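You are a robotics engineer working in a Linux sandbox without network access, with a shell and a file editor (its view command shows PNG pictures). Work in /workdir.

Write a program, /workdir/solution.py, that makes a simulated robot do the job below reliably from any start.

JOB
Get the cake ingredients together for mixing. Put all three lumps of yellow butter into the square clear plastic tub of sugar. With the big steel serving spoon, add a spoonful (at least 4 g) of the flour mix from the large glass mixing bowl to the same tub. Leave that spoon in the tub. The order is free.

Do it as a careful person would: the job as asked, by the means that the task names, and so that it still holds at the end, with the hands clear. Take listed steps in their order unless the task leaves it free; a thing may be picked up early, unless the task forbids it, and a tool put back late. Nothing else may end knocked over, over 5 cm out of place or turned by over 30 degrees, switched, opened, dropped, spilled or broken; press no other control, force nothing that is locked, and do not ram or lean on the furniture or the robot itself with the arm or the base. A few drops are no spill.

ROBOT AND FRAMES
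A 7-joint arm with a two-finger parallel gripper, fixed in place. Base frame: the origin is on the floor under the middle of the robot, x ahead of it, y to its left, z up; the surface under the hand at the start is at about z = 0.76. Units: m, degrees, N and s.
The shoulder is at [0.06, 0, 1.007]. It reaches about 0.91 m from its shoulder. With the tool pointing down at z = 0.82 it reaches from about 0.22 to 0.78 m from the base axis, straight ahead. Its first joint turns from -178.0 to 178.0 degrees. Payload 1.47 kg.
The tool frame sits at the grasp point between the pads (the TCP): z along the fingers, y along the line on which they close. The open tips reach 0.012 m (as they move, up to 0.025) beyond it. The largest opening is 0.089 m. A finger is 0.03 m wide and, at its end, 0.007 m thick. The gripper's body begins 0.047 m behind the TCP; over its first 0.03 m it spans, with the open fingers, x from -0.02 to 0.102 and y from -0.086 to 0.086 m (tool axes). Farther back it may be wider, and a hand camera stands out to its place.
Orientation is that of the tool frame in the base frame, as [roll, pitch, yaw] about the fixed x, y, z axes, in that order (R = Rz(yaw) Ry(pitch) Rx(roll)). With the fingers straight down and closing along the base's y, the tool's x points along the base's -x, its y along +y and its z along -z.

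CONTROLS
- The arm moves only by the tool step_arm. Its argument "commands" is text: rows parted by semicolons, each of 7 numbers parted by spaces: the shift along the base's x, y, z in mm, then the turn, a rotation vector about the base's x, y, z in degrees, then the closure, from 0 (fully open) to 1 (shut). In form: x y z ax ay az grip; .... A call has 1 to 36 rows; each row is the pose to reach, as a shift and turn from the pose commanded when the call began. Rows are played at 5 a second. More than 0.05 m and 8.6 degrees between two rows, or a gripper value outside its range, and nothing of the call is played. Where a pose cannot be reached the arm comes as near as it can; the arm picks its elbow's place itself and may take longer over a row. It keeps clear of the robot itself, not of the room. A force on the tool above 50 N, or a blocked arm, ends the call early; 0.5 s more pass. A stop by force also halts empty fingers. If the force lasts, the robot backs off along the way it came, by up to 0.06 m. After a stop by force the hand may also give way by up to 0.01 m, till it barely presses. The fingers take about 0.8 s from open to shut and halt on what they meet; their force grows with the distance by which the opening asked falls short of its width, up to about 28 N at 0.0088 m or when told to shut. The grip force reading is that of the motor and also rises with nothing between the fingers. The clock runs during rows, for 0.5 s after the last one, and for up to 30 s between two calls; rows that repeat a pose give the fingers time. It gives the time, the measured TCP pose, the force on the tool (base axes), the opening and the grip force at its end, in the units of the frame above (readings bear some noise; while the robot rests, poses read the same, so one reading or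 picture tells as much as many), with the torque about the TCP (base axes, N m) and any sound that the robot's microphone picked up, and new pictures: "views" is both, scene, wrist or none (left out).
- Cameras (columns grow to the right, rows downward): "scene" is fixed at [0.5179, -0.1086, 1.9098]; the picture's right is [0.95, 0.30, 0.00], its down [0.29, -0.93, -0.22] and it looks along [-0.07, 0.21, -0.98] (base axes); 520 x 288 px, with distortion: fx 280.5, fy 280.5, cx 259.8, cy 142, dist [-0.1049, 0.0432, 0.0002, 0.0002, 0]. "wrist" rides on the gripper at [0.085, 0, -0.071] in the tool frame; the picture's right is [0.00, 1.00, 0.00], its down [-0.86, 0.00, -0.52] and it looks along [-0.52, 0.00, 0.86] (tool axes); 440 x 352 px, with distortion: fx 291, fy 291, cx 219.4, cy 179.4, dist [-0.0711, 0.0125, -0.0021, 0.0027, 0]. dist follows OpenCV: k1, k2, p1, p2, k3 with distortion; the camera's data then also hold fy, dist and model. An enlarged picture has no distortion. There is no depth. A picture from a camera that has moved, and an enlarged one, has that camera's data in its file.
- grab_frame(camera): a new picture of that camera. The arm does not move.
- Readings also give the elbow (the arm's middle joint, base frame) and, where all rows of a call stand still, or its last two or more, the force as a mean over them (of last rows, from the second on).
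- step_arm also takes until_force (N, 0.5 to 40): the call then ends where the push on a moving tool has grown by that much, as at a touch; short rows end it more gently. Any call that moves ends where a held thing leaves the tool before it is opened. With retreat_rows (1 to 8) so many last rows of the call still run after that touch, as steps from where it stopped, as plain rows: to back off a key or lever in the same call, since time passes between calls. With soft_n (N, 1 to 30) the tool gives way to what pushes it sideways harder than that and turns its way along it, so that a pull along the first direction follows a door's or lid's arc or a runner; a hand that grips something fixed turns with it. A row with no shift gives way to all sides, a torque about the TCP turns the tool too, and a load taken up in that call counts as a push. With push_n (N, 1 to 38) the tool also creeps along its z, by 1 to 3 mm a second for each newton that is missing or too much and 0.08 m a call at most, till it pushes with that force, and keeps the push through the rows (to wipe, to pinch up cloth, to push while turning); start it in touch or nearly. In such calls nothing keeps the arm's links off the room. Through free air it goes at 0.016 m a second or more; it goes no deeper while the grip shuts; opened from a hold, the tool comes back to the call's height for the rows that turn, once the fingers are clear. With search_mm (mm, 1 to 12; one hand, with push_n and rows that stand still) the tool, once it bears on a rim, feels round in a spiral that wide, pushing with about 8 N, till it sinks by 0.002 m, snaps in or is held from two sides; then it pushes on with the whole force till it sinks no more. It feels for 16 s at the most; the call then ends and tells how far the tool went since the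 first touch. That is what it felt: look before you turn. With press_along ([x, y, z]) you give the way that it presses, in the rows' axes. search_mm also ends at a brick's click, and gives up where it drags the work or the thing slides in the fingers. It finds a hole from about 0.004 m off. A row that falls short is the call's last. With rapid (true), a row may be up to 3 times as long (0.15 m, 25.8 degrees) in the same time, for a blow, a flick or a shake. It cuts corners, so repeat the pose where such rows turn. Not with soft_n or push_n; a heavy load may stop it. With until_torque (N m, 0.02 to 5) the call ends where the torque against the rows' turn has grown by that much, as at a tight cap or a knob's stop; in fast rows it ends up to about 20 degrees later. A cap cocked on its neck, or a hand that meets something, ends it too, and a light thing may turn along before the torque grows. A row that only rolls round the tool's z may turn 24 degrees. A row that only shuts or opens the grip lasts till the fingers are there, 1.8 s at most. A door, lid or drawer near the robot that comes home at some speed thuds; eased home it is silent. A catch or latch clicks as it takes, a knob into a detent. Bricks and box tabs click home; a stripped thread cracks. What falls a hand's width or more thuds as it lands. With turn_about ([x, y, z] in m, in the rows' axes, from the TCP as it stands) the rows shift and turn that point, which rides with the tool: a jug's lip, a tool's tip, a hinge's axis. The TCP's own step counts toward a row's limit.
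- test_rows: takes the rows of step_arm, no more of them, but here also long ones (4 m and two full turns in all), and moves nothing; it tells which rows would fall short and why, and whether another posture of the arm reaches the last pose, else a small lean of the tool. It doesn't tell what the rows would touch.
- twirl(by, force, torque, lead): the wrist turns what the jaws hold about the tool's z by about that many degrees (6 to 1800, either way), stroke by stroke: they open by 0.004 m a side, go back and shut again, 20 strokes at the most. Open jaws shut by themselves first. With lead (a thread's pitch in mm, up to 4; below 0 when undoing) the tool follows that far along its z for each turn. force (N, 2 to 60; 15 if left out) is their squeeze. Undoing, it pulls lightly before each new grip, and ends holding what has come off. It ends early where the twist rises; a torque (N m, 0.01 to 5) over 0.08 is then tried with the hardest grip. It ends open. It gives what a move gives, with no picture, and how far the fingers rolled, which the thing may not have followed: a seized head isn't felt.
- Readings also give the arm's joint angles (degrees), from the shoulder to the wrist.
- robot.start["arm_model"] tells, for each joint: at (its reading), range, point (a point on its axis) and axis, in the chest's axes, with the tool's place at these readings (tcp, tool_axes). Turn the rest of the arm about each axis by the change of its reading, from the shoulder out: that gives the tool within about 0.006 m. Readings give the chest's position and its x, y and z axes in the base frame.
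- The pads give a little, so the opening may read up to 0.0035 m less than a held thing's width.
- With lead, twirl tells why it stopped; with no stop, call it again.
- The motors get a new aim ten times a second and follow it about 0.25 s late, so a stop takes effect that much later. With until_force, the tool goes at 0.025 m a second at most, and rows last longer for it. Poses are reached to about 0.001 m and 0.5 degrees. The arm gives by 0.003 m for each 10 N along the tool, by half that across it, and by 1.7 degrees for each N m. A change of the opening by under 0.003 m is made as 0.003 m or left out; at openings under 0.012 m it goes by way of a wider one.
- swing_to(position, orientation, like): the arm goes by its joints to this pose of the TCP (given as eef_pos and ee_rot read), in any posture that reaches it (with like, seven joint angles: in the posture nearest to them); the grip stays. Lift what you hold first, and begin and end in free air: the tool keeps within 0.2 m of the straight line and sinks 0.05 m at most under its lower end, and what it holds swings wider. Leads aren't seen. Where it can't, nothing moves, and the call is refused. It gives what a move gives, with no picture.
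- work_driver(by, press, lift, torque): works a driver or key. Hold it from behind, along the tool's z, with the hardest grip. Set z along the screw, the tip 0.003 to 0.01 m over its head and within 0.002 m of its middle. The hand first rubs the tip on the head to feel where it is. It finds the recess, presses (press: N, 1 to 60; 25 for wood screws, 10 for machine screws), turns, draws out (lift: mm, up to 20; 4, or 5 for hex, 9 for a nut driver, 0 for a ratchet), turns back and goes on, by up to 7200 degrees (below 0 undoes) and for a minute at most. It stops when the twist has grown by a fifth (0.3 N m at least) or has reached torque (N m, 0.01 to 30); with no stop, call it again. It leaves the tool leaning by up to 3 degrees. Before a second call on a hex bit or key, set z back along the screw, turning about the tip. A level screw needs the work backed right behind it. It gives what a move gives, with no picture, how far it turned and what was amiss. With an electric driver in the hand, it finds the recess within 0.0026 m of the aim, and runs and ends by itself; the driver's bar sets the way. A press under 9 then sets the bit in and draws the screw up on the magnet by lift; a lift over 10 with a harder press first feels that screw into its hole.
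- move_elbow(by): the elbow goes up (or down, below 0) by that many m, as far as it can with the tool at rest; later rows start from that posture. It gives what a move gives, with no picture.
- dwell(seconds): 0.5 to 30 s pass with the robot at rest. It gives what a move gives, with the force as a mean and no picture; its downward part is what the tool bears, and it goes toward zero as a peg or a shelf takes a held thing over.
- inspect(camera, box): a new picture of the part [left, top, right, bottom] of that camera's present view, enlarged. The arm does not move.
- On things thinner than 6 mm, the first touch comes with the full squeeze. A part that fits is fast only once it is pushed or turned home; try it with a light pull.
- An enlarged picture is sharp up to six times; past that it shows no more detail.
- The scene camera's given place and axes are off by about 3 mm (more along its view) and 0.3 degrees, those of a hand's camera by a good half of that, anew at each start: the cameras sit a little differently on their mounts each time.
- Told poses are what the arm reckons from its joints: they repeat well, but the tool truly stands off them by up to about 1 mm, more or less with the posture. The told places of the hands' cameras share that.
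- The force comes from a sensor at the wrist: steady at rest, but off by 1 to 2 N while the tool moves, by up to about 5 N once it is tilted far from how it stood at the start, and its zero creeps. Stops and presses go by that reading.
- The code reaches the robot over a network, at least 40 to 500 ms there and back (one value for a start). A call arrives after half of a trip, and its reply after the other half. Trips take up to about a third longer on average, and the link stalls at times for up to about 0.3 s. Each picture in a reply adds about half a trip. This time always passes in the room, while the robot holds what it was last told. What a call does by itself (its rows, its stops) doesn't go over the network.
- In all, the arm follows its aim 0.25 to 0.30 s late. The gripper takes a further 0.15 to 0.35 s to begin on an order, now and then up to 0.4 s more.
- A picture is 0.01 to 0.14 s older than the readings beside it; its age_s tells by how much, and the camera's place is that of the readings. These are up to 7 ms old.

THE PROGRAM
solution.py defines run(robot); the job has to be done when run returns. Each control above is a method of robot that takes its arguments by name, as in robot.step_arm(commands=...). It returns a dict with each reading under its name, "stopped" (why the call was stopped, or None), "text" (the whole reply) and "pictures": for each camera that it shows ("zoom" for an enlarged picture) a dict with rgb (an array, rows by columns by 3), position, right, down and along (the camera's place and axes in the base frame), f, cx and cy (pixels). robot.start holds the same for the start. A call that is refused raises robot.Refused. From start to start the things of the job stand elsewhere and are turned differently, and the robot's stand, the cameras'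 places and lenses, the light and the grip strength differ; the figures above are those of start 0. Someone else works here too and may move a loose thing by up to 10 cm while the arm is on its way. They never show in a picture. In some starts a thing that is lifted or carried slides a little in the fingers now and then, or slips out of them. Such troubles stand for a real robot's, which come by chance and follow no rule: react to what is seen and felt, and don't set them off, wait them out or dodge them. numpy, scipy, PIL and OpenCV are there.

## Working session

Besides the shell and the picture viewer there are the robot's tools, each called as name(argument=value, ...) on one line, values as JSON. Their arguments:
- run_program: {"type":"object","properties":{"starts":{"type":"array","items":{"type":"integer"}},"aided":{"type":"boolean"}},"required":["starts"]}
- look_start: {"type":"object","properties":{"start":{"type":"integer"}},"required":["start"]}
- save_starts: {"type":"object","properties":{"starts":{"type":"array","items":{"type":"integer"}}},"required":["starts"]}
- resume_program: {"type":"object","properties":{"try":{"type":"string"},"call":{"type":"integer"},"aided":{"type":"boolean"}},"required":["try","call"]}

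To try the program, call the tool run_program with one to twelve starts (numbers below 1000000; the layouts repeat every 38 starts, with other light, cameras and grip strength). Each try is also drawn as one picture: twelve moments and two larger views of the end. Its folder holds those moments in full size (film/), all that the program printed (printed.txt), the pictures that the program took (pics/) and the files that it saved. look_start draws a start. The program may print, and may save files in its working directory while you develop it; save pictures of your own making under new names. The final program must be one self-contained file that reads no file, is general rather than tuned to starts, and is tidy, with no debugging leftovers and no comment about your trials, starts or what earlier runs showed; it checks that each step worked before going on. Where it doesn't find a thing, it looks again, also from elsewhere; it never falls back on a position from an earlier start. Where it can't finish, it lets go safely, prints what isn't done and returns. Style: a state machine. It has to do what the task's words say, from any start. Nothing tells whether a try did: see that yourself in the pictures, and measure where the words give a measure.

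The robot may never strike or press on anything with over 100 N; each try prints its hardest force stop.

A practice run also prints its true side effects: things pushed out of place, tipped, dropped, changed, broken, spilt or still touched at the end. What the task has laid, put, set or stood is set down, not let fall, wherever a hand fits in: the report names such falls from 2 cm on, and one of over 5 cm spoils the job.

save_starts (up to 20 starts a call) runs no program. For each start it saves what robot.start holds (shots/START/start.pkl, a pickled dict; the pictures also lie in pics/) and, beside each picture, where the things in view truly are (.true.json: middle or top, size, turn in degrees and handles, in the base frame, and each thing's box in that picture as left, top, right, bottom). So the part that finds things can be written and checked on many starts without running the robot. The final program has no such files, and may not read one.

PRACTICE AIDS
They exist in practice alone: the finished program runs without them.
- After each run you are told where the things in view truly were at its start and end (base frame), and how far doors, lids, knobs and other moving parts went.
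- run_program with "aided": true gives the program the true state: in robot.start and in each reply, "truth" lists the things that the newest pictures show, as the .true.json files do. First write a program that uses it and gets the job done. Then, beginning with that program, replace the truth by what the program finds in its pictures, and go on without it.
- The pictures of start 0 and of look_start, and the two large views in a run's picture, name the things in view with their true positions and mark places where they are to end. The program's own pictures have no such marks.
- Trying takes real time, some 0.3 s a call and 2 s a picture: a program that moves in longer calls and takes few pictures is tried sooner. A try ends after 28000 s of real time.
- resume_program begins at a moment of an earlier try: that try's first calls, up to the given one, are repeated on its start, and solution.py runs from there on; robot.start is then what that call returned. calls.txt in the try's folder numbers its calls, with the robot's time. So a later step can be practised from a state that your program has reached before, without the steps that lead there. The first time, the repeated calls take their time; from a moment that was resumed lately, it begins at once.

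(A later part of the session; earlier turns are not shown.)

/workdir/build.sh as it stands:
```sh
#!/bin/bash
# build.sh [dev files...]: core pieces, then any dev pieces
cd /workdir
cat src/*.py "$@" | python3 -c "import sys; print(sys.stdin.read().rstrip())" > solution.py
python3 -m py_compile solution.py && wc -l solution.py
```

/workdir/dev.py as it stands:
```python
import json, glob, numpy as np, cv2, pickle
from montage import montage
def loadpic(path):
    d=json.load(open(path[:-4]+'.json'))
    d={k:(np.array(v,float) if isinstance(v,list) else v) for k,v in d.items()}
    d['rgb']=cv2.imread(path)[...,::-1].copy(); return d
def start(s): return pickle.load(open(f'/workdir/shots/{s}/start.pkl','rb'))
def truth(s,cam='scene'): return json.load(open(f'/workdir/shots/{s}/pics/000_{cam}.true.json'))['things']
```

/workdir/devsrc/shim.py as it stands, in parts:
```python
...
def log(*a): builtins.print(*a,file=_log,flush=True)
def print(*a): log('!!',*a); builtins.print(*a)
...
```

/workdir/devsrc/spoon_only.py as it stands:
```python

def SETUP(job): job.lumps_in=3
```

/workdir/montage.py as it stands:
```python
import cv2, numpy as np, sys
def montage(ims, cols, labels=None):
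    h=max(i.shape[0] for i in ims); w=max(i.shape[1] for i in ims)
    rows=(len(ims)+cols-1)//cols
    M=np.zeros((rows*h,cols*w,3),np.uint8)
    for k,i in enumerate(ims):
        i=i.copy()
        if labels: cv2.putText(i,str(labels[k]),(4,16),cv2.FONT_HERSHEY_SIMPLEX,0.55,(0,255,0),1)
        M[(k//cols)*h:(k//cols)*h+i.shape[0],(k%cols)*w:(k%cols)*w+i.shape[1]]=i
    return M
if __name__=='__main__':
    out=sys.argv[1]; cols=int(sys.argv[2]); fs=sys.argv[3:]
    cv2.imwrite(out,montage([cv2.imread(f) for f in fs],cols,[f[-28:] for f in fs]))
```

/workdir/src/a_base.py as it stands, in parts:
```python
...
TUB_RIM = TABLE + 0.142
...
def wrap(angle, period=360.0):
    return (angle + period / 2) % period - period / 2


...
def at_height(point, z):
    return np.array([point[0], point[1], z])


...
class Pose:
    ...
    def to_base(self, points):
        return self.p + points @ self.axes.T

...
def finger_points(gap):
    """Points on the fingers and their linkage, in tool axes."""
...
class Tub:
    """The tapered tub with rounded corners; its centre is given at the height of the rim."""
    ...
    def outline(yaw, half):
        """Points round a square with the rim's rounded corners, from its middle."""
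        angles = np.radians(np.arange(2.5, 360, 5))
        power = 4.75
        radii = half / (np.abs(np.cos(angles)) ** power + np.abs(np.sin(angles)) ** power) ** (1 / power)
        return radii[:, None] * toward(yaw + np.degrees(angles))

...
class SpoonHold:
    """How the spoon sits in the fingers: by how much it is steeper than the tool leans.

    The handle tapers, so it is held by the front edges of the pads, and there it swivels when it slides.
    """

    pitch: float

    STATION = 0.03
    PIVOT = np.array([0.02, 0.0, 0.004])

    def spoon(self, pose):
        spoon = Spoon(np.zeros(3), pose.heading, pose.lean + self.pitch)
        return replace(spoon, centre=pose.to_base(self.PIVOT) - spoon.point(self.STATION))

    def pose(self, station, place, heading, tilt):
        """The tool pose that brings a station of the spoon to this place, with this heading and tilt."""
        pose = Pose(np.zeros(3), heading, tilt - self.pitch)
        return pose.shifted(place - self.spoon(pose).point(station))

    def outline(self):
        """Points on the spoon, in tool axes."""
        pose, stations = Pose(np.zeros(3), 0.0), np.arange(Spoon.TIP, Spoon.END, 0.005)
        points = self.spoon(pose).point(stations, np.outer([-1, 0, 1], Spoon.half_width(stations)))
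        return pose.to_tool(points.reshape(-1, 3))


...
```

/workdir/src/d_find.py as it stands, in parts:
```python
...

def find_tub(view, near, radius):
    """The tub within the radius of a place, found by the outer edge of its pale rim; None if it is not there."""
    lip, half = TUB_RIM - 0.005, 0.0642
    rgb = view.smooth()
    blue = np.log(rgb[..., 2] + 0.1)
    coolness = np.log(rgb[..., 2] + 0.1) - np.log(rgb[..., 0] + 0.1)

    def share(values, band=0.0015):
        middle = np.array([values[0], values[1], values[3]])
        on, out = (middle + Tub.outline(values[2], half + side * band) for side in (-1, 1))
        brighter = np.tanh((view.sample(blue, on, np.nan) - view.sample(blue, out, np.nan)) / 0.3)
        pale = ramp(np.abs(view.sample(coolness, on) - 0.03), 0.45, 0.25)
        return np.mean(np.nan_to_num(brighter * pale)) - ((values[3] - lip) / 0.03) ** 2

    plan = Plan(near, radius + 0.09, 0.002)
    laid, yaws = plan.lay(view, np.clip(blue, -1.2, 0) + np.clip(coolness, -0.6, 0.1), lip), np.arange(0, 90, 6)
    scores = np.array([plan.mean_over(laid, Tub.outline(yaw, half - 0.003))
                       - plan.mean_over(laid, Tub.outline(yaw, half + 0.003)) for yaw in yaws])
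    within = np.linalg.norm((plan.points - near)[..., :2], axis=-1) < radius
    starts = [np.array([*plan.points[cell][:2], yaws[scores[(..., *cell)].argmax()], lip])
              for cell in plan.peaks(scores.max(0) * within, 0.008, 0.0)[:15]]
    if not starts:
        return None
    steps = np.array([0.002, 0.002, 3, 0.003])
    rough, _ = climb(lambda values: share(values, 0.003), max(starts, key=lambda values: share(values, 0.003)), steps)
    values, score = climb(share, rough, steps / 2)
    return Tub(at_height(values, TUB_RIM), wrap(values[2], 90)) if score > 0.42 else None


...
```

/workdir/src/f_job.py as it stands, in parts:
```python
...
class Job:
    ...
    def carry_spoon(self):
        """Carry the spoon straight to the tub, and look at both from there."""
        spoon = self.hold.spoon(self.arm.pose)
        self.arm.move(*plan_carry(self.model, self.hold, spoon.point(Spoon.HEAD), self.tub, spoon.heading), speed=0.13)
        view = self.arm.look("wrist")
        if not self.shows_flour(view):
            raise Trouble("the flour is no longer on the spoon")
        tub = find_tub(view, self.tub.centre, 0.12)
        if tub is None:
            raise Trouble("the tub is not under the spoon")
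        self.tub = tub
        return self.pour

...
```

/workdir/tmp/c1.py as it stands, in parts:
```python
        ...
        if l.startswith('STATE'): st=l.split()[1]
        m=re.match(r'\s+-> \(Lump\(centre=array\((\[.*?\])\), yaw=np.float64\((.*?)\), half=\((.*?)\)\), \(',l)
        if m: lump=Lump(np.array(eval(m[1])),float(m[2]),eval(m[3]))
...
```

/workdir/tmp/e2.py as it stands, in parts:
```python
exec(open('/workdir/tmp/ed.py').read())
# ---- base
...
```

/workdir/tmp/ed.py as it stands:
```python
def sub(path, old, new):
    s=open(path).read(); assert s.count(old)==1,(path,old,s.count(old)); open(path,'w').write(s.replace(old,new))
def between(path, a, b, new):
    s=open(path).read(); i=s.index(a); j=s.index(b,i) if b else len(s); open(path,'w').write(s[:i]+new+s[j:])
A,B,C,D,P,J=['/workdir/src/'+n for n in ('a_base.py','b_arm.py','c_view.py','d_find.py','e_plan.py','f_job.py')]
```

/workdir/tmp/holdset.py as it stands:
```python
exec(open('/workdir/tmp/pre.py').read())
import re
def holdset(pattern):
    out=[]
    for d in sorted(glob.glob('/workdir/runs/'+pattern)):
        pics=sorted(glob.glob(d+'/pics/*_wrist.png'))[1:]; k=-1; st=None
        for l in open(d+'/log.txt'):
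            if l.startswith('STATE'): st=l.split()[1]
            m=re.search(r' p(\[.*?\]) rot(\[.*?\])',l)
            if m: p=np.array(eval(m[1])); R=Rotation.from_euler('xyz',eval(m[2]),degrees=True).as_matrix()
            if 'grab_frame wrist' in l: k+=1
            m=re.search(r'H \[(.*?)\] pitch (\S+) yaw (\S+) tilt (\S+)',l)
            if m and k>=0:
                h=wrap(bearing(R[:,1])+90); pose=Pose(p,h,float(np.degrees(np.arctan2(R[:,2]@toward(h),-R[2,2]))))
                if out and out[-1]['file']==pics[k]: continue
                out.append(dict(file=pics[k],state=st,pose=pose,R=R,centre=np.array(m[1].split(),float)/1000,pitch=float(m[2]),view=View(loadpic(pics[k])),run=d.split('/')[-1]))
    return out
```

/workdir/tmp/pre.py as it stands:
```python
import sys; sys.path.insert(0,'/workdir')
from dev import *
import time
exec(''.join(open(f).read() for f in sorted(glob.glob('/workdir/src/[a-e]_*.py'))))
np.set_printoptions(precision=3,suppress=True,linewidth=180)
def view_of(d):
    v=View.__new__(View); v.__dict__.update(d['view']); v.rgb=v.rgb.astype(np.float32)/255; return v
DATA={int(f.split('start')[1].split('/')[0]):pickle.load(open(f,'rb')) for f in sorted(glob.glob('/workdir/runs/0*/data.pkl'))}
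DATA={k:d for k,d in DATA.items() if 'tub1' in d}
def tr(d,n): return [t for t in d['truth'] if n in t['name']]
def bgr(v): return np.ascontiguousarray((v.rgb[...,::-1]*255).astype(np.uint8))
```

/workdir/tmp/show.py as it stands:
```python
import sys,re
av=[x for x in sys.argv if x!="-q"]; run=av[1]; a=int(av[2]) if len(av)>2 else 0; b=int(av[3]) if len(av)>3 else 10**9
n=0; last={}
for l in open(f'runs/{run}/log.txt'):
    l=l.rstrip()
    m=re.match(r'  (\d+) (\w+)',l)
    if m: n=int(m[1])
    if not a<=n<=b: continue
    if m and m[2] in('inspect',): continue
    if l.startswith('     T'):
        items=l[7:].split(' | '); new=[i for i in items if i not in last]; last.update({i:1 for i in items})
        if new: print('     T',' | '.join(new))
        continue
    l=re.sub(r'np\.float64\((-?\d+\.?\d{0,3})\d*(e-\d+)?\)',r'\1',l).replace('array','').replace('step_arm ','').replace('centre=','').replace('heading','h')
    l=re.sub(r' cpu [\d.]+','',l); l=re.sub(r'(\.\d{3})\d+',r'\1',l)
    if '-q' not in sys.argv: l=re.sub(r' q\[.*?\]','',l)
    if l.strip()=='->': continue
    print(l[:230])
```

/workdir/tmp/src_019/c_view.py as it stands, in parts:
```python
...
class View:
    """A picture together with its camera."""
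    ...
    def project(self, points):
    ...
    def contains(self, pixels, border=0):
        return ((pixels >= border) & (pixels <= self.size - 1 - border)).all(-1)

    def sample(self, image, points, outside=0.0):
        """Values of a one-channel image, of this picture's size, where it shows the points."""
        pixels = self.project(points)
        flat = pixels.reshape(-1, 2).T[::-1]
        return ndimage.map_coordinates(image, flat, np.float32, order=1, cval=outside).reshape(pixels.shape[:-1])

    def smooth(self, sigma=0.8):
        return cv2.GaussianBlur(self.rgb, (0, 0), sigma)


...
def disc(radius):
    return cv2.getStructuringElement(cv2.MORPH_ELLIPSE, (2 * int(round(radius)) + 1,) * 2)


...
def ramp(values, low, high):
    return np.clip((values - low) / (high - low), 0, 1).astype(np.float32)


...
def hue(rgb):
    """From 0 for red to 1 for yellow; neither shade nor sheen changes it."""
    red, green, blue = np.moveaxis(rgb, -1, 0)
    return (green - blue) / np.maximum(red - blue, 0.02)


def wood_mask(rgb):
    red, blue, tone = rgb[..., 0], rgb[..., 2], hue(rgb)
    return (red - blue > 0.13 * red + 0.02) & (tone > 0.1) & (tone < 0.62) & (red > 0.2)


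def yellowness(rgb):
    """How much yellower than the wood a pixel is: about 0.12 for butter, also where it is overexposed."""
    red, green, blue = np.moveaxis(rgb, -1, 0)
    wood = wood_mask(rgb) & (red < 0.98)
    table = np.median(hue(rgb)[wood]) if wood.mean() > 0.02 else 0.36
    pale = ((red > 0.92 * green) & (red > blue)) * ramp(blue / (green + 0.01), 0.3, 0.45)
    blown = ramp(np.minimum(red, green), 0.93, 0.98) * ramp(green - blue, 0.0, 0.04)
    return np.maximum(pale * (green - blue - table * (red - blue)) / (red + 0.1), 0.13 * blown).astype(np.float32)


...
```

```bash
cd /workdir && cat > tmp/e3.py <<'EOF'
exec(open('/workdir/tmp/ed.py').read())
sub(C,'''    def smooth(self, sigma=0.8):''','''    def cover(self, *bodies):
        """A mask of what these bodies, each given as points, take up in the picture."""
        mask = np.zeros(self.rgb.shape[:2], np.float32)
        for points in bodies:
            cv2.fillConvexPoly(mask, cv2.convexHull(self.project(points).astype(np.int32)), 1.0)
        return mask

    def smooth(self, sigma=0.8):''')
sub(D,'''def find_tub(view, near, radius):
    """The tub within the radius of a place, found by the outer edge of its pale rim; None if it is not there."""
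    lip, half = TUB_RIM - 0.005, 0.0642
''','''def find_tub(view, near, radius, screens=()):
    """The tub within the radius of a place, found by the outer edge of its pale rim; None if it is not there.

    The screens are bodies that hide a part of the picture.
    """
    lip, half = TUB_RIM - 0.005, 0.0642
    hidden = cv2.dilate(view.cover(*screens), disc(3))
''')
sub(D,'''        return np.mean(np.nan_to_num(brighter * pale)) - ((values[3] - lip) / 0.03) ** 2
''','''        seen = 1 - view.sample(hidden, on)
        return np.mean(np.nan_to_num(brighter * pale) * seen) / max(seen.mean(), 0.55) - ((values[3] - lip) / 0.03) ** 2
''')
sub(D,'''    return Tub(at_height(values, TUB_RIM), wrap(values[2], 90)) if score > 0.42 else None''','''    global SC; SC=score
    return Tub(at_height(values, TUB_RIM), wrap(values[2], 90)) if score > 0.42 else None''')
EOF
python3 tmp/e3.py && cat > tmp/t10.py <<'EOF'
exec(open('/workdir/tmp/holdset.py').read())
ims=[]; seen={}
for d in holdset('0[12][90]_*'):
    if d['state']!='carry_spoon': continue
    seen[d['run']]=seen.get(d['run'],0)+1
    if seen[d['run']]>2: continue
    s=int(d['run'].split('start')[1]); T=truth(s%38); t=[x for x in T if 'plastic tub' in x['name']][0]
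    c=at_height(t['centre'],TUB_RIM); v=d['view']; pose=d['pose']; hold=SpoonHold(d['pitch'])
    out=hold.outline(); f=finger_points(0.009)
    screens=[pose.to_base(x) for x in (f,out[out[:,0]>0])]
    t0=find_tub(v,c+[0.004,0.003,0],0.12); s0=SC
    t1=find_tub(v,c+[0.004,0.003,0],0.12,screens); s1=SC
    err=lambda x: None if x is None else ((1000*(x.centre-c))[:2].round(), round(wrap(x.yaw-t['yaw'],90)))
    print(d['run'],d['pitch'],'%.2f %.2f'%(s0,s1),err(t0),err(t1))
    im=bgr(v); m=v.cover(*screens); im[m>0]=im[m>0]//2+np.array([0,60,0],np.uint8); ims.append(im)
cv2.imwrite('tmp/m.png',cv2.resize(montage(ims[-12:],4),None,fx=0.8,fy=0.8))
EOF
python3 tmp/t10.py
```

```text
019_start11 10.0 0.54 0.83 (array([ 1., -0.]), -1) (array([ 0., -0.]), 0)
019_start12 6.0 0.56 0.86 (array([ 2., -2.]), 2) (array([ 3., -2.]), -1)
019_start13 9.0 0.61 0.87 (array([-0., -2.]), -1) (array([-0., -2.]), 0)
019_start14 -6.0 0.49 0.82 (array([0., 0.]), 1) (array([-0.,  0.]), 0)
019_start15 6.0 0.64 0.88 (array([-2.,  0.]), 0) (array([-2.,  1.]), 0)
019_start16 6.0 0.57 0.81 (array([ 2., -0.]), 1) (array([ 2., -0.]), 1)
019_start17 19.0 0.55 0.83 (array([2., 4.]), -1) (array([3., 4.]), 0)
019_start18 6.0 0.58 0.84 (array([ 2., -1.]), 0) (array([ 2., -1.]), 0)
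019_start19 5.0 0.59 0.86 (array([-2.,  2.]), -1) (array([-2.,  2.]), 0)
019_start31 -9.0 0.53 0.76 (array([ 1., -0.]), 0) (array([1., 1.]), 0)
019_start37 -5.0 0.59 0.91 (array([-1., -2.]), 0) (array([-1., -2.]), 0)
019_start5 19.0 0.60 0.90 (array([-0.,  2.]), 1) (array([0., 3.]), 1)
020_start13 9.0 0.48 0.84 (array([3., 0.]), 1) (array([2., 0.]), 0)
020_start15 9.0 0.48 0.83 (array([ 1., -2.]), 2) (array([ 1., -3.]), -1)
020_start28 19.0 0.46 0.80 (array([ 3., -3.]), 2) (array([ 4., -3.]), -1)
020_start31 8.0 0.48 0.60 (array([0., 1.]), 1) (array([-0.,  2.]), 0)
020_start34 8.0 0.20 0.30 None None
020_start34 8.0 0.19 0.29 None None
020_start37 7.0 0.55 0.81 (array([-1., -3.]), 0) (array([-1., -2.]), -1)
020_start5 28.0 0.36 0.60 None (array([ 1., -3.]), 2)
020_start5 30.0 0.37 0.56 None (array([ 2., -3.]), 2)
```

View /workdir/tmp/m.png

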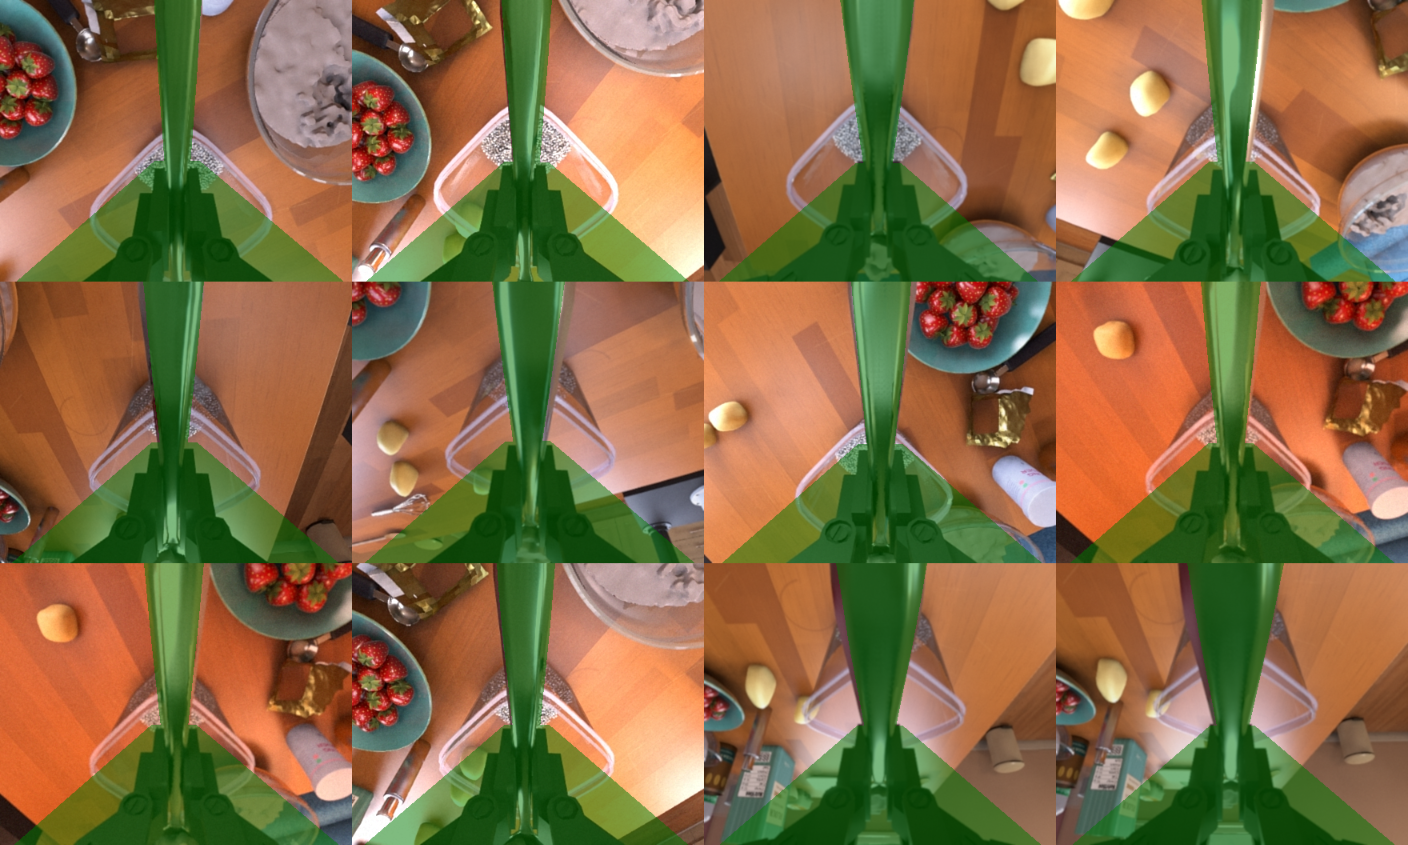

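```bash
cd /workdir && cat > tmp/t11.py <<'EOF'
exec(open('/workdir/tmp/pre.py').read())
def stats(v,c,yaw):
    rgb=v.smooth(); cool=np.log(rgb[...,2]+0.1)-np.log(rgb[...,0]+0.1)
    on=at_height(c,TUB_RIM-0.005)+Tub.outline(yaw,0.0642-0.003)
    ok=v.contains(v.project(on))
    if ok.mean()<0.6: return None
    w=wood_mask(rgb)&(rgb[...,0]<0.98)
    return np.percentile(v.sample(cool,on[ok]),[50,80]), np.median(cool[w]), np.median(rgb[w],0), w.mean()
rows=[]
for d in sorted(glob.glob('/workdir/runs/0[12][0-9]_start*')):
    s=int(d.split('start')[1]); t=[x for x in truth(s%38) if 'plastic tub' in x['name']][0]
    got=[]
    for f in sorted(glob.glob(d+'/pics/*_wrist.png'))[:6]:
        r=stats(View(loadpic(f)),np.array(t['centre']),t['yaw'])
        if r: got.append(r)
    if got: rows.append((s,np.median([g[0] for g in got],0),np.median([g[1] for g in got]),np.median([g[2] for g in got],0)))
seen=set()
for r in sorted(rows,key=lambda r:r[2]):
    if r[0] in seen: continue
    seen.add(r[0]); print(r[0],r[1],'wood %.2f'%r[2],r[3],'diff %.2f'%(r[1][1]-r[2]))
print('starts')
for s in range(40):
    t=[x for x in truth(s) if 'plastic tub' in x['name']][0]
    r=stats(View(start(s)['pictures']['wrist']),np.array(t['centre']),t['yaw'])
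    rgb=View(start(s)['pictures']['wrist']).smooth(); w=wood_mask(rgb)
    if r: print(s,r[0],'wood %.2f'%r[1],r[2],'diff %.2f'%(r[0][1]-r[1]))
EOF
python3 tmp/t11.py
```

```text
34 [-0.534 -0.416] wood -1.04 [0.811 0.392 0.198] diff 0.62
14 [-0.279 -0.147] wood -0.95 [0.75  0.408 0.223] diff 0.80
42 [-0.168 -0.059] wood -0.92 [0.835 0.483 0.234] diff 0.86
3 [-0.179 -0.1  ] wood -0.91 [0.723 0.442 0.238] diff 0.81
19 [-0.065 -0.013] wood -0.89 [0.831 0.513 0.28 ] diff 0.88
44 [-0.118 -0.07 ] wood -0.88 [0.621 0.354 0.199] diff 0.81
40 [-0.046 -0.036] wood -0.87 [0.715 0.425 0.242] diff 0.83
15 [-0.046  0.013] wood -0.84 [0.693 0.391 0.218] diff 0.85
13 [-0.119 -0.033] wood -0.82 [0.74  0.452 0.272] diff 0.79
10 [-0.168 -0.091] wood -0.82 [0.775 0.472 0.271] diff 0.73
1 [-0.193 -0.086] wood -0.82 [0.778 0.464 0.273] diff 0.73
61 [-0.064 -0.037] wood -0.82 [0.842 0.525 0.314] diff 0.78
0 [-0.109 -0.038] wood -0.81 [0.659 0.391 0.237] diff 0.77
9 [-0.242 -0.13 ] wood -0.80 [0.648 0.39  0.223] diff 0.67
5 [-0.169  0.014] wood -0.79 [0.674 0.417 0.25 ] diff 0.81
6 [-0.197 -0.132] wood -0.79 [0.565 0.34  0.204] diff 0.66
49 [-0.038 -0.015] wood -0.78 [0.847 0.529 0.326] diff 0.77
64 [-0.045  0.003] wood -0.78 [0.774 0.472 0.293] diff 0.78
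2 [-0.115  0.008] wood -0.78 [0.743 0.459 0.28 ] diff 0.79
4 [-0.017  0.044] wood -0.77 [0.795 0.493 0.284] diff 0.82
17 [-0.138 -0.057] wood -0.77 [0.677 0.404 0.247] diff 0.72
72 [-0.089 -0.063] wood -0.76 [0.718 0.461 0.285] diff 0.70
70 [0.005 0.033] wood -0.76 [0.681 0.427 0.268] diff 0.79
31 [-0.06   0.008] wood -0.76 [0.804 0.494 0.309] diff 0.76
7 [-0.138 -0.054] wood -0.75 [0.715 0.446 0.257] diff 0.69
28 [-0.219 -0.065] wood -0.70 [0.659 0.446 0.304] diff 0.64
12 [-0.152 -0.089] wood -0.69 [0.686 0.453 0.276] diff 0.61
16 [-0.124 -0.021] wood -0.68 [0.642 0.426 0.27 ] diff 0.66
11 [-0.186 -0.086] wood -0.68 [0.791 0.472 0.322] diff 0.59
37 [-0.175 -0.101] wood -0.66 [0.62  0.369 0.234] diff 0.56
18 [-0.32 -0.14] wood -0.63 [0.656 0.385 0.266] diff 0.49
8 [-0.135 -0.029] wood -0.60 [0.723 0.479 0.352] diff 0.57
starts
0 [-0.101 -0.043] wood -0.86 [0.673 0.385 0.224] diff 0.81
1 [-0.198 -0.074] wood -0.92 [0.721 0.408 0.208] diff 0.85
2 [-0.141  0.008] wood -0.76 [0.701 0.432 0.269] diff 0.76
3 [-0.179 -0.1  ] wood -0.91 [0.723 0.442 0.238] diff 0.81
4 [-0.062  0.025] wood -0.82 [0.791 0.492 0.277] diff 0.85
6 [-0.264 -0.185] wood -0.86 [0.565 0.333 0.18 ] diff 0.67
9 [-0.3   -0.195] wood -0.85 [0.659 0.391 0.22 ] diff 0.66
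10 [-0.21 -0.13] wood -0.85 [0.749 0.451 0.25 ] diff 0.72
11 [-0.133 -0.01 ] wood -0.88 [0.791 0.472 0.251] diff 0.87
12 [-0.036  0.045] wood -0.89 [0.796 0.482 0.257] diff 0.94
13 [-0.087 -0.015] wood -0.94 [0.712 0.41  0.211] diff 0.92
14 [-0.279 -0.223] wood -1.03 [0.736 0.386 0.189] diff 0.80
15 [-0.14  -0.039] wood -0.77 [0.695 0.416 0.24 ] diff 0.74
16 [-0.078  0.029] wood -0.81 [0.63  0.404 0.224] diff 0.84
18 [-0.142 -0.093] wood -0.94 [0.678 0.385 0.208] diff 0.84
19 [-0.052 -0.013] wood -0.89 [0.831 0.508 0.274] diff 0.88
20 [-0.02   0.006] wood -0.81 [0.773 0.493 0.275] diff 0.82
21 [-0.196 -0.133] wood -0.90 [0.612 0.352 0.194] diff 0.77
22 [-0.22  -0.108] wood -0.71 [0.631 0.4   0.261] diff 0.60
23 [-0.103 -0.007] wood -0.80 [0.765 0.493 0.278] diff 0.79
24 [-0.145  0.03 ] wood -0.81 [0.749 0.458 0.271] diff 0.84
25 [-0.185 -0.066] wood -0.89 [0.677 0.385 0.203] diff 0.82
26 [-0.204 -0.088] wood -0.97 [0.726 0.431 0.235] diff 0.88
28 [-0.133 -0.061] wood -0.79 [0.83  0.511 0.31 ] diff 0.73
32 [-0.122 -0.087] wood -0.94 [0.665 0.381 0.179] diff 0.85
33 [-0.337 -0.308] wood -0.86 [0.737 0.452 0.256] diff 0.55
34 [-0.545 -0.49 ] wood -1.08 [0.827 0.386 0.181] diff 0.59
35 [-0.186 -0.14 ] wood -0.92 [0.879 0.527 0.269] diff 0.78
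36 [-0.138 -0.099] wood -0.89 [0.651 0.369 0.184] diff 0.79
38 [-0.171 -0.019] wood -0.83 [0.77  0.473 0.272] diff 0.82
39 [-0.074 -0.009] wood -0.87 [0.783 0.478 0.257] diff 0.86
```

```bash
cd /workdir && cat > tmp/e3.py <<'EOF'
exec(open('/workdir/tmp/ed.py').read())
sub(D,'''    coolness = np.log(rgb[..., 2] + 0.1) - np.log(rgb[..., 0] + 0.1)

    def share(values, band=0.0015):''','''    coolness = np.log(rgb[..., 2] + 0.1) - np.log(rgb[..., 0] + 0.1)
    coolness += max(-0.7 - wood_median(rgb, coolness, -0.8), 0) * ramp(coolness, 0.0, -0.4)

    def share(values, band=0.0015):''')
sub(D,'''def yellowness(rgb):
    """How much yellower than the wood a pixel is: about 0.12 for butter, also where it is overexposed."""
    red, green, blue = np.moveaxis(rgb, -1, 0)
    wood = wood_mask(rgb) & (red < 0.98)
    table = np.median(hue(rgb)[wood]) if wood.mean() > 0.02 else 0.36
''','''def wood_median(rgb, values, usual):
    """The median of some values over the wood in a picture, which tells the picture's colour cast."""
    wood = wood_mask(rgb) & (rgb[..., 0] < 0.98)
    return np.median(values[wood]) if wood.mean() > 0.02 else usual


def yellowness(rgb):
    """How much yellower than the wood a pixel is: about 0.12 for butter, also where it is overexposed."""
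    red, green, blue = np.moveaxis(rgb, -1, 0)
    table = wood_median(rgb, hue(rgb), 0.36)
''')
EOF
python3 tmp/e3.py && python3 tmp/t10.py
```

```text
Traceback (most recent call last):
  File "/workdir/tmp/e3.py", line 8, in <module>
    sub(D,'''def yellowness(rgb):
    ~~~^^^^^^^^^^^^^^^^^^^^^^^^^^
  File "<string>", line 2, in sub
AssertionError: ('/workdir/src/d_find.py', 'def yellowness(rgb):\n    """How much yellower than the wood a pixel is: about 0.12 for butter, also where it is overexposed."""\n    red, green, blue = np.moveaxis(rgb, -1, 0)\n    wood = wood_mask(rgb) & (red < 0.98)\n    table = np.median(hue(rgb)[wood]) if wood.mean() > 0.02 else 0.36\n', 0)
```

```bash
cd /workdir && cat > tmp/e3.py <<'EOF'
exec(open('/workdir/tmp/ed.py').read())
sub(D,'''    coolness += max(-0.7 - wood_median(rgb, coolness, -0.8), 0) * ramp(coolness, 0.0, -0.4)
''','''    coolness += max(-0.72 - wood_median(rgb, coolness, -0.8), 0)
''')
sub(C,'''def yellowness(rgb):
    """How much yellower than the wood a pixel is: about 0.12 for butter, also where it is overexposed."""
    red, green, blue = np.moveaxis(rgb, -1, 0)
    wood = wood_mask(rgb) & (red < 0.98)
    table = np.median(hue(rgb)[wood]) if wood.mean() > 0.02 else 0.36
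''','''def wood_median(rgb, values, usual):
    """The median of some values over the wood in a picture, which tells the picture's colour cast."""
    wood = wood_mask(rgb) & (rgb[..., 0] < 0.98)
    return np.median(values[wood]) if wood.mean() > 0.02 else usual


def yellowness(rgb):
    """How much yellower than the wood a pixel is: about 0.12 for butter, also where it is overexposed."""
    red, green, blue = np.moveaxis(rgb, -1, 0)
    table = wood_median(rgb, hue(rgb), 0.36)
''')
EOF
python3 tmp/e3.py && python3 tmp/t10.py
```

```text
019_start11 10.0 0.54 0.83 (array([ 1., -0.]), -1) (array([ 0., -0.]), 0)
019_start12 6.0 0.56 0.86 (array([ 2., -2.]), 2) (array([ 3., -2.]), -1)
019_start13 9.0 0.61 0.87 (array([-0., -2.]), -1) (array([-0., -2.]), 0)
019_start14 -6.0 0.62 0.84 (array([-0.,  1.]), -1) (array([-0.,  1.]), 2)
019_start15 6.0 0.66 0.89 (array([-2.,  1.]), 0) (array([-2.,  1.]), -2)
019_start16 6.0 0.57 0.81 (array([ 2., -0.]), 1) (array([ 2., -0.]), 1)
019_start17 19.0 0.55 0.82 (array([2., 5.]), -1) (array([4., 4.]), -2)
019_start18 6.0 0.58 0.84 (array([ 2., -1.]), 0) (array([ 2., -1.]), 0)
019_start19 5.0 0.59 0.86 (array([-2.,  2.]), -1) (array([-2.,  2.]), 0)
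019_start31 -9.0 0.53 0.76 (array([ 1., -0.]), 0) (array([1., 1.]), 0)
019_start37 -5.0 0.59 0.91 (array([-1., -2.]), 0) (array([-1., -2.]), 0)
019_start5 19.0 0.60 0.91 (array([-0.,  3.]), 1) (array([0., 3.]), 1)
020_start13 9.0 0.48 0.84 (array([3., 0.]), 1) (array([2., 0.]), 0)
020_start15 9.0 0.50 0.83 (array([ 1., -2.]), -1) (array([ 1., -3.]), 1)
020_start28 19.0 0.46 0.80 (array([ 3., -3.]), 2) (array([ 4., -3.]), -1)
020_start31 8.0 0.49 0.61 (array([0., 1.]), 0) (array([-0.,  2.]), 0)
020_start34 8.0 0.44 0.80 (array([1., 3.]), -1) (array([-1.,  1.]), 2)
020_start34 8.0 0.43 0.80 (array([1., 3.]), -1) (array([-0.,  1.]), 2)
020_start37 7.0 0.55 0.81 (array([-1., -3.]), 0) (array([-1., -2.]), -1)
020_start5 28.0 0.38 0.60 None (array([ 1., -3.]), 2)
020_start5 30.0 0.37 0.56 None (array([ 2., -3.]), 2)
```

```bash
cd /workdir && cat > tmp/e3.py <<'EOF'
exec(open('/workdir/tmp/ed.py').read())
sub(D,'''    global SC; SC=score
''','')
sub(A,'''    STATION = 0.03
    PIVOT = np.array([0.02, 0.0, 0.004])''','''    STATION = 0.012
    PIVOT = np.array([0.018, 0.0, 0.008])''')
sub(J,'''        tub = find_tub(view, self.tub.centre, 0.12)
        if tub is None:''','''        outline = self.hold.outline()
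        screens = [self.arm.pose.to_base(points) for points in (finger_points(self.arm.gap), outline[outline[:, 0] > 0])]
        tub = find_tub(view, self.tub.centre, 0.12, screens)
        if tub is None:''')
EOF
python3 tmp/e3.py && ./build.sh devsrc/shim.py devsrc/spoon_only.py
```

```text
1474 solution.py
```

run_program(starts=[5,17,28,34], aided=true)

```text
start 5: the program ran to its end; ended at 61 s after 28 calls; force stops 0; side effects: none; picture: runs/021_start5/film.png
truly, at the start (base frame, m): butter piece middle [0.671, 0.375, 0.784], turned -32.0 degrees; clear plastic tub middle [0.531, 0.201, 0.831], turned -45.0 degrees; butter piece middle [0.729, 0.296, 0.789], turned -2.0 degrees; butter piece middle [0.585, 0.582, 0.782], turned 121.0 degrees; steel serving spoon middle [0.752, -0.01, 0.833], turned -173.0 degrees; large glass mixing bowl middle [0.704, -0.017, 0.813], turned -90.0 degrees
truly, at the end (base frame, m): butter piece middle [0.671, 0.375, 0.784], turned -32.0 degrees; clear plastic tub middle [0.531, 0.201, 0.831], turned -45.0 degrees; butter piece middle [0.729, 0.296, 0.789], turned -2.0 degrees; butter piece middle [0.585, 0.582, 0.782], turned 121.0 degrees; steel serving spoon middle [0.531, 0.169, 0.866], turned 89.0 degrees; large glass mixing bowl middle [0.704, -0.017, 0.813], turned -90.0 degrees; salt mill plunger middle [0.768, 0.4, 0.878], slid to -0.0 (shut 0.0, open 0.016); baking powder lid middle [0.844, 0.052, 0.857], turned -105.0 degrees; steel salt mill middle [0.768, 0.4, 0.812], turned -90.0 degrees; strawberry middle [0.826, 0.31, 0.781], turned 8.0 degrees
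truly, parts that move: salt mill plunger slides from 0 (shut) to 16 (open) mm: -0 at the start, -0 to -0 on the way, -0 at the end
Done: the butter, a spoonful of flour and the spoon are in the tub.

start 17: the program ran to its end; ended at 52 s after 26 calls; force stops 0; side effects: none; picture: runs/021_start17/film.png
truly, at the start (base frame, m): butter piece middle [0.341, 0.314, 0.784], turned -88.0 degrees; clear plastic tub middle [0.579, 0.17, 0.831], turned -65.0 degrees; butter piece middle [0.553, 0.472, 0.789], turned -165.0 degrees; butter piece middle [0.656, 0.386, 0.782], turned 165.0 degrees; steel serving spoon middle [0.702, -0.06, 0.833], turned -173.0 degrees; large glass mixing bowl middle [0.654, -0.067, 0.813], turned -90.0 degrees
truly, at the end (base frame, m): butter piece middle [0.341, 0.314, 0.784], turned -88.0 degrees; clear plastic tub middle [0.579, 0.17, 0.831], turned -65.0 degrees; butter piece middle [0.553, 0.472, 0.789], turned -165.0 degrees; butter piece middle [0.656, 0.386, 0.782], turned 165.0 degrees; steel serving spoon middle [0.592, 0.201, 0.866], turned -110.0 degrees; large glass mixing bowl middle [0.654, -0.067, 0.813], turned -90.0 degrees; salt mill plunger middle [0.718, 0.35, 0.878], slid to -0.0 (shut 0.0, open 0.016); baking powder lid middle [0.794, 0.002, 0.857], turned -105.0 degrees; steel salt mill middle [0.718, 0.35, 0.812], turned -90.0 degrees; strawberry middle [0.776, 0.26, 0.781], turned 8.0 degrees; strawberry middle [0.797, 0.228, 0.78], turned -134.0 degrees; strawberry middle [0.817, 0.214, 0.788], turned -168.0 degrees; strawberry middle [0.794, 0.278, 0.784], turned 71.0 degrees; strawberry middle [0.814, 0.249, 0.784], turned -62.0 degrees; strawberry middle [0.78, 0.304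, 0.781], turned 33.0 degrees; strawberry middle [0.807, 0.301, 0.797], turned -40.0 degrees
truly, parts that move: salt mill plunger slides from 0 (shut) to 16 (open) mm: -0 at the start, -0 to -0 on the way, -0 at the end
Done: the butter, a spoonful of flour and the spoon are in the tub.

start 28: the program ran to its end; ended at 62 s after 29 calls; force stops 0; side effects: none; picture: runs/021_start28/film.png
truly, at the start (base frame, m): butter piece middle [0.45, 0.432, 0.784], turned -29.0 degrees; clear plastic tub middle [0.603, 0.242, 0.831], turned -165.0 degrees; butter piece middle [0.545, 0.559, 0.789], turned 76.0 degrees; butter piece middle [0.628, 0.484, 0.782], turned -174.0 degrees; steel serving spoon middle [0.702, -0.01, 0.833], turned -173.0 degrees; large glass mixing bowl middle [0.654, -0.017, 0.813], turned -90.0 degrees
truly, at the end (base frame, m): butter piece middle [0.45, 0.432, 0.784], turned -29.0 degrees; clear plastic tub middle [0.603, 0.242, 0.831], turned -165.0 degrees; butter piece middle [0.545, 0.559, 0.789], turned 76.0 degrees; butter piece middle [0.628, 0.484, 0.782], turned -174.0 degrees; steel serving spoon middle [0.619, 0.269, 0.864], turned -120.0 degrees; large glass mixing bowl middle [0.654, -0.017, 0.813], turned -90.0 degrees; salt mill plunger middle [0.718, 0.4, 0.878], slid to -0.0 (shut 0.0, open 0.016); steel salt mill middle [0.718, 0.4, 0.812], turned -90.0 degrees; baking powder lid middle [0.794, 0.052, 0.857], turned -105.0 degrees; strawberry middle [0.776, 0.31, 0.781], turned 8.0 degrees; strawberry middle [0.797, 0.278, 0.78], turned -134.0 degrees; strawberry middle [0.794, 0.328, 0.784], turned 71.0 degrees; strawberry middle [0.817, 0.264, 0.788], turned -168.0 degrees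; strawberry middle [0.807, 0.351, 0.797], turned -40.0 degrees; strawberry middle [0.78, 0.354, 0.781], turned 33.0 degrees; strawberry middle [0.827, 0.325, 0.804], turned 44.0 degrees
truly, parts that move: salt mill plunger slides from 0 (shut) to 16 (open) mm: -0 at the start, -0 to -0 on the way, -0 at the end
Done: the butter, a spoonful of flour and the spoon are in the tub.

start 34: the program ran to its end; ended at 59 s after 28 calls; force stops 0; side effects: none; picture: runs/021_start34/film.png
truly, at the start (base frame, m): butter piece middle [0.598, 0.402, 0.784], turned -29.0 degrees; clear plastic tub middle [0.678, 0.144, 0.831], turned 112.0 degrees; butter piece middle [0.602, 0.478, 0.789], turned 23.0 degrees; butter piece middle [0.596, 0.299, 0.782], turned 64.0 degrees; steel serving spoon middle [0.752, -0.06, 0.833], turned -173.0 degrees; large glass mixing bowl middle [0.704, -0.067, 0.813], turned -90.0 degrees
truly, at the end (base frame, m): butter piece middle [0.598, 0.402, 0.784], turned -29.0 degrees; clear plastic tub middle [0.678, 0.143, 0.831], turned 113.0 degrees; butter piece middle [0.602, 0.478, 0.789], turned 23.0 degrees; butter piece middle [0.596, 0.299, 0.782], turned 64.0 degrees; steel serving spoon middle [0.69, 0.173, 0.866], turned -112.0 degrees; large glass mixing bowl middle [0.704, -0.067, 0.813], turned -90.0 degrees; salt mill plunger middle [0.768, 0.351, 0.878], slid to -0.0 (shut 0.0, open 0.016); baking powder lid middle [0.844, 0.002, 0.857], turned -105.0 degrees; steel salt mill middle [0.768, 0.351, 0.812], turned -90.0 degrees; strawberry middle [0.826, 0.26, 0.781], turned 8.0 degrees; white baking powder tub middle [0.844, 0.002, 0.81], turned -105.0 degrees; strawberry middle [0.847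, 0.228, 0.78], turned -134.0 degrees; strawberry middle [0.867, 0.214, 0.788], turned -168.0 degrees; gold butter wrapper middle [0.848, 0.101, 0.788], turned -112.0 degrees; strawberry middle [0.864, 0.249, 0.784], turned -62.0 degrees; strawberry middle [0.844, 0.278, 0.784], turned 71.0 degrees
truly, parts that move: salt mill plunger slides from 0 (shut) to 16 (open) mm: -0 at the start, -0 to -0 on the way, -0 at the end
Done: the butter, a spoonful of flour and the spoon are in the tub.
```

```bash
cd /workdir && for r in runs/021*; do echo "== $r $(grep -m1 -A3 'STATE grip_spoon' $r/log.txt | tail -1 | grep -o 'gap.*ask')"; grep -E ' H |-> SpoonHold' $r/log.txt | sed 's/np.float64//g'| cut -c1-130; done; python3 tmp/show.py 021_start34 16 30; python3 montage.py tmp/m.png 4 $(for r in runs/021*; do ls $r/pics/*_wrist.png | sed -n 3,6p; done)
```

```text
== runs/021_start17 gap 0.0084 sq 22.9 ask
   -> SpoonHold(pitch=8)
     H [-1.3  0.5 13.7] pitch 8 yaw -1 tilt 5 | believed [ 7.5 -0.  16.4] SpoonHold(pitch=12.0)
   -> SpoonHold(pitch=(2.0))
     H [-0.2  0.2 13.5] pitch 8 yaw -0 tilt 8 | believed [ 6.2 -0.  14.5] SpoonHold(pitch=(2.0))
   -> SpoonHold(pitch=(3.0))
     H [-0.7 -0.  13.9] pitch 8 yaw -0 tilt 7 | believed [ 6.3  0.  14.7] SpoonHold(pitch=(3.0))
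     H [-1.2  1.1 13.4] pitch 7 yaw -1 tilt 64 | believed [ 6.3  0.  14.7] SpoonHold(pitch=(3.0))
== runs/021_start28 gap 0.0085 sq 28.1 ask
   -> SpoonHold(pitch=8)
     H [ 0.2 -0.8 13.6] pitch 8 yaw -0 tilt 5 | believed [ 7.5  0.  16.4] SpoonHold(pitch=12.0)
   -> SpoonHold(pitch=(3.5))
     H [ 0.6 -0.6 13. ] pitch 7 yaw -0 tilt 6 | believed [ 6.4 -0.  14.8] SpoonHold(pitch=(3.5))
   -> SpoonHold(pitch=(4.5))
     H [ 0.7 -0.3 13.3] pitch 7 yaw -0 tilt 5 | believed [ 6.5 -0.  15. ] SpoonHold(pitch=(4.5))
     H [-0.3 -0.1 13.2] pitch 6 yaw -0 tilt 62 | believed [ 6.5  0.  15. ] SpoonHold(pitch=(4.5))
== runs/021_start34 gap 0.0087 sq 27.8 ask
   -> SpoonHold(pitch=8)
     H [ 4.5  0.2 13.4] pitch 13 yaw -0 tilt 10 | believed [ 7.5 -0.  16.4] SpoonHold(pitch=12.0)
   -> SpoonHold(pitch=(10.5))
     H [ 4.2  0.5 12.6] pitch 14 yaw -0 tilt 5 | believed [ 7.3  0.  16.2] SpoonHold(pitch=(10.5))
   -> SpoonHold(pitch=(11.0))
     H [ 4.6  0.8 12.5] pitch 13 yaw -0 tilt 10 | believed [ 7.4  0.  16.3] SpoonHold(pitch=(11.0))
     H [ 3.4  0.4 12.7] pitch 13 yaw 0 tilt 62 | believed [ 7.5 -0.  16.4] SpoonHold(pitch=(11.5))
== runs/021_start5 gap 0.0085 sq 28.0 ask
   -> SpoonHold(pitch=8)
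     H [ 0.2  0.5 12.6] pitch 10 yaw -0 tilt 7 | believed [ 7.5  0.  16.4] SpoonHold(pitch=12.0)
   -> SpoonHold(pitch=(11.0))
     H [ 0.   0.2 12.4] pitch 12 yaw -0 tilt 3 | believed [ 7.4 -0.  16.3] SpoonHold(pitch=(11.0))
   -> SpoonHold(pitch=(11.0))
     H [-0.8  0.3 12.5] pitch 12 yaw -0 tilt 3 | believed [ 7.4 -0.  16.3] SpoonHold(pitch=(11.0))
     H [ 0.5  0.3 12.3] pitch 12 yaw -1 tilt 61 | believed [ 7.4 -0.  16.3] SpoonHold(pitch=(11.0))
  16 t34.0 p[0.703, 0.195, 0.987] rot[179.6, 2.8, 67.1] F[0.1, 0.2, -0.7] gap 0.008 sq 27.5 ask 0.000
  17 grab_frame wrist
     T piece [0.598, 0.402, 0.784] y-29.0 t0 | tub [0.678, 0.144, 0.831] y112.0 t0 | piece [0.602, 0.478, 0.789] y23.0 t0 | piece [0.596, 0.299, 0.782] y64.0 t0 | spoon [0.705, 0.199, 0.974] y-113.0 t10
     H [ 4.6  0.8 12.5] pitch 13 yaw -0 tilt 10 | believed [ 7.4  0.  16.3] SpoonHold(pitch=11.0)
   -> (Tub(([0.678, 0.145, 0.902]), yaw=23.522), SpoonHold(pitch=11.5))
STATE pour
  18 t40.3 p[0.681, 0.154, 0.963] rot[179.5, -48.7, 68.6] F[0.3, -0.2, 0.2] gap 0.008 sq 27.7 ask 0.000
  19 dwell t42.0 p[0.681, 0.154, 0.963] rot[179.5, -48.7, 68.6] F[0.36, -0.26, 0.29] M[-0.07, 0.06, 0.05] gap 0.008 sq 27.9
  20 grab_frame wrist
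     T spoon [0.686, 0.165, 0.957] y-111.0 t62
     H [ 3.4  0.4 12.7] pitch 13 yaw 0 tilt 62 | believed [ 7.5 -0.  16.4] SpoonHold(pitch=11.5)
   -> True
STATE leave_spoon
  21 t44.8 p[0.683, 0.159, 0.948] rot[179.4, -36.7, 68.7] F[0.2, -0.2, 0.2] gap 0.008 sq 27.9 ask 0.000
  22 t48.3 p[0.683, 0.159, 0.883] rot[-179.9, -36.6, 68.3] F[0.2, -0.1, 0.6] gap 0.008 sq 27.8 ask 0.000
  23 t49.7 p[0.685, 0.164, 0.879] rot[179.6, -33.8, 68.7] F[0.0, -0.1, 0.2] gap 0.008 sq 28.1 ask 0.000
  24 t51.1 p[0.685, 0.163, 0.879] rot[179.6, -33.8, 68.6] F[0.0, -0.3, 0.7] gap 0.030 sq 0.0 ask 0.030
  25 t55.0 p[0.673, 0.133, 1.029] rot[179.6, -33.8, 68.7] F[0.1, -0.3, 0.4] gap 0.030 sq 0.1 ask 0.030
STATE check
  26 t58.2 p[0.679, 0.145, 1.100] rot[179.9, -20.2, 13.1] F[0.3, 0.5, 0.1] gap 0.088 sq 0.0 ask 0.088
  27 grab_frame wrist
     T tub [0.678, 0.143, 0.831] y113.0 t0 | spoon [0.69, 0.173, 0.866] y-112.0 t46
!! Done: the butter, a spoonful of flour and the spoon are in the tub.
```

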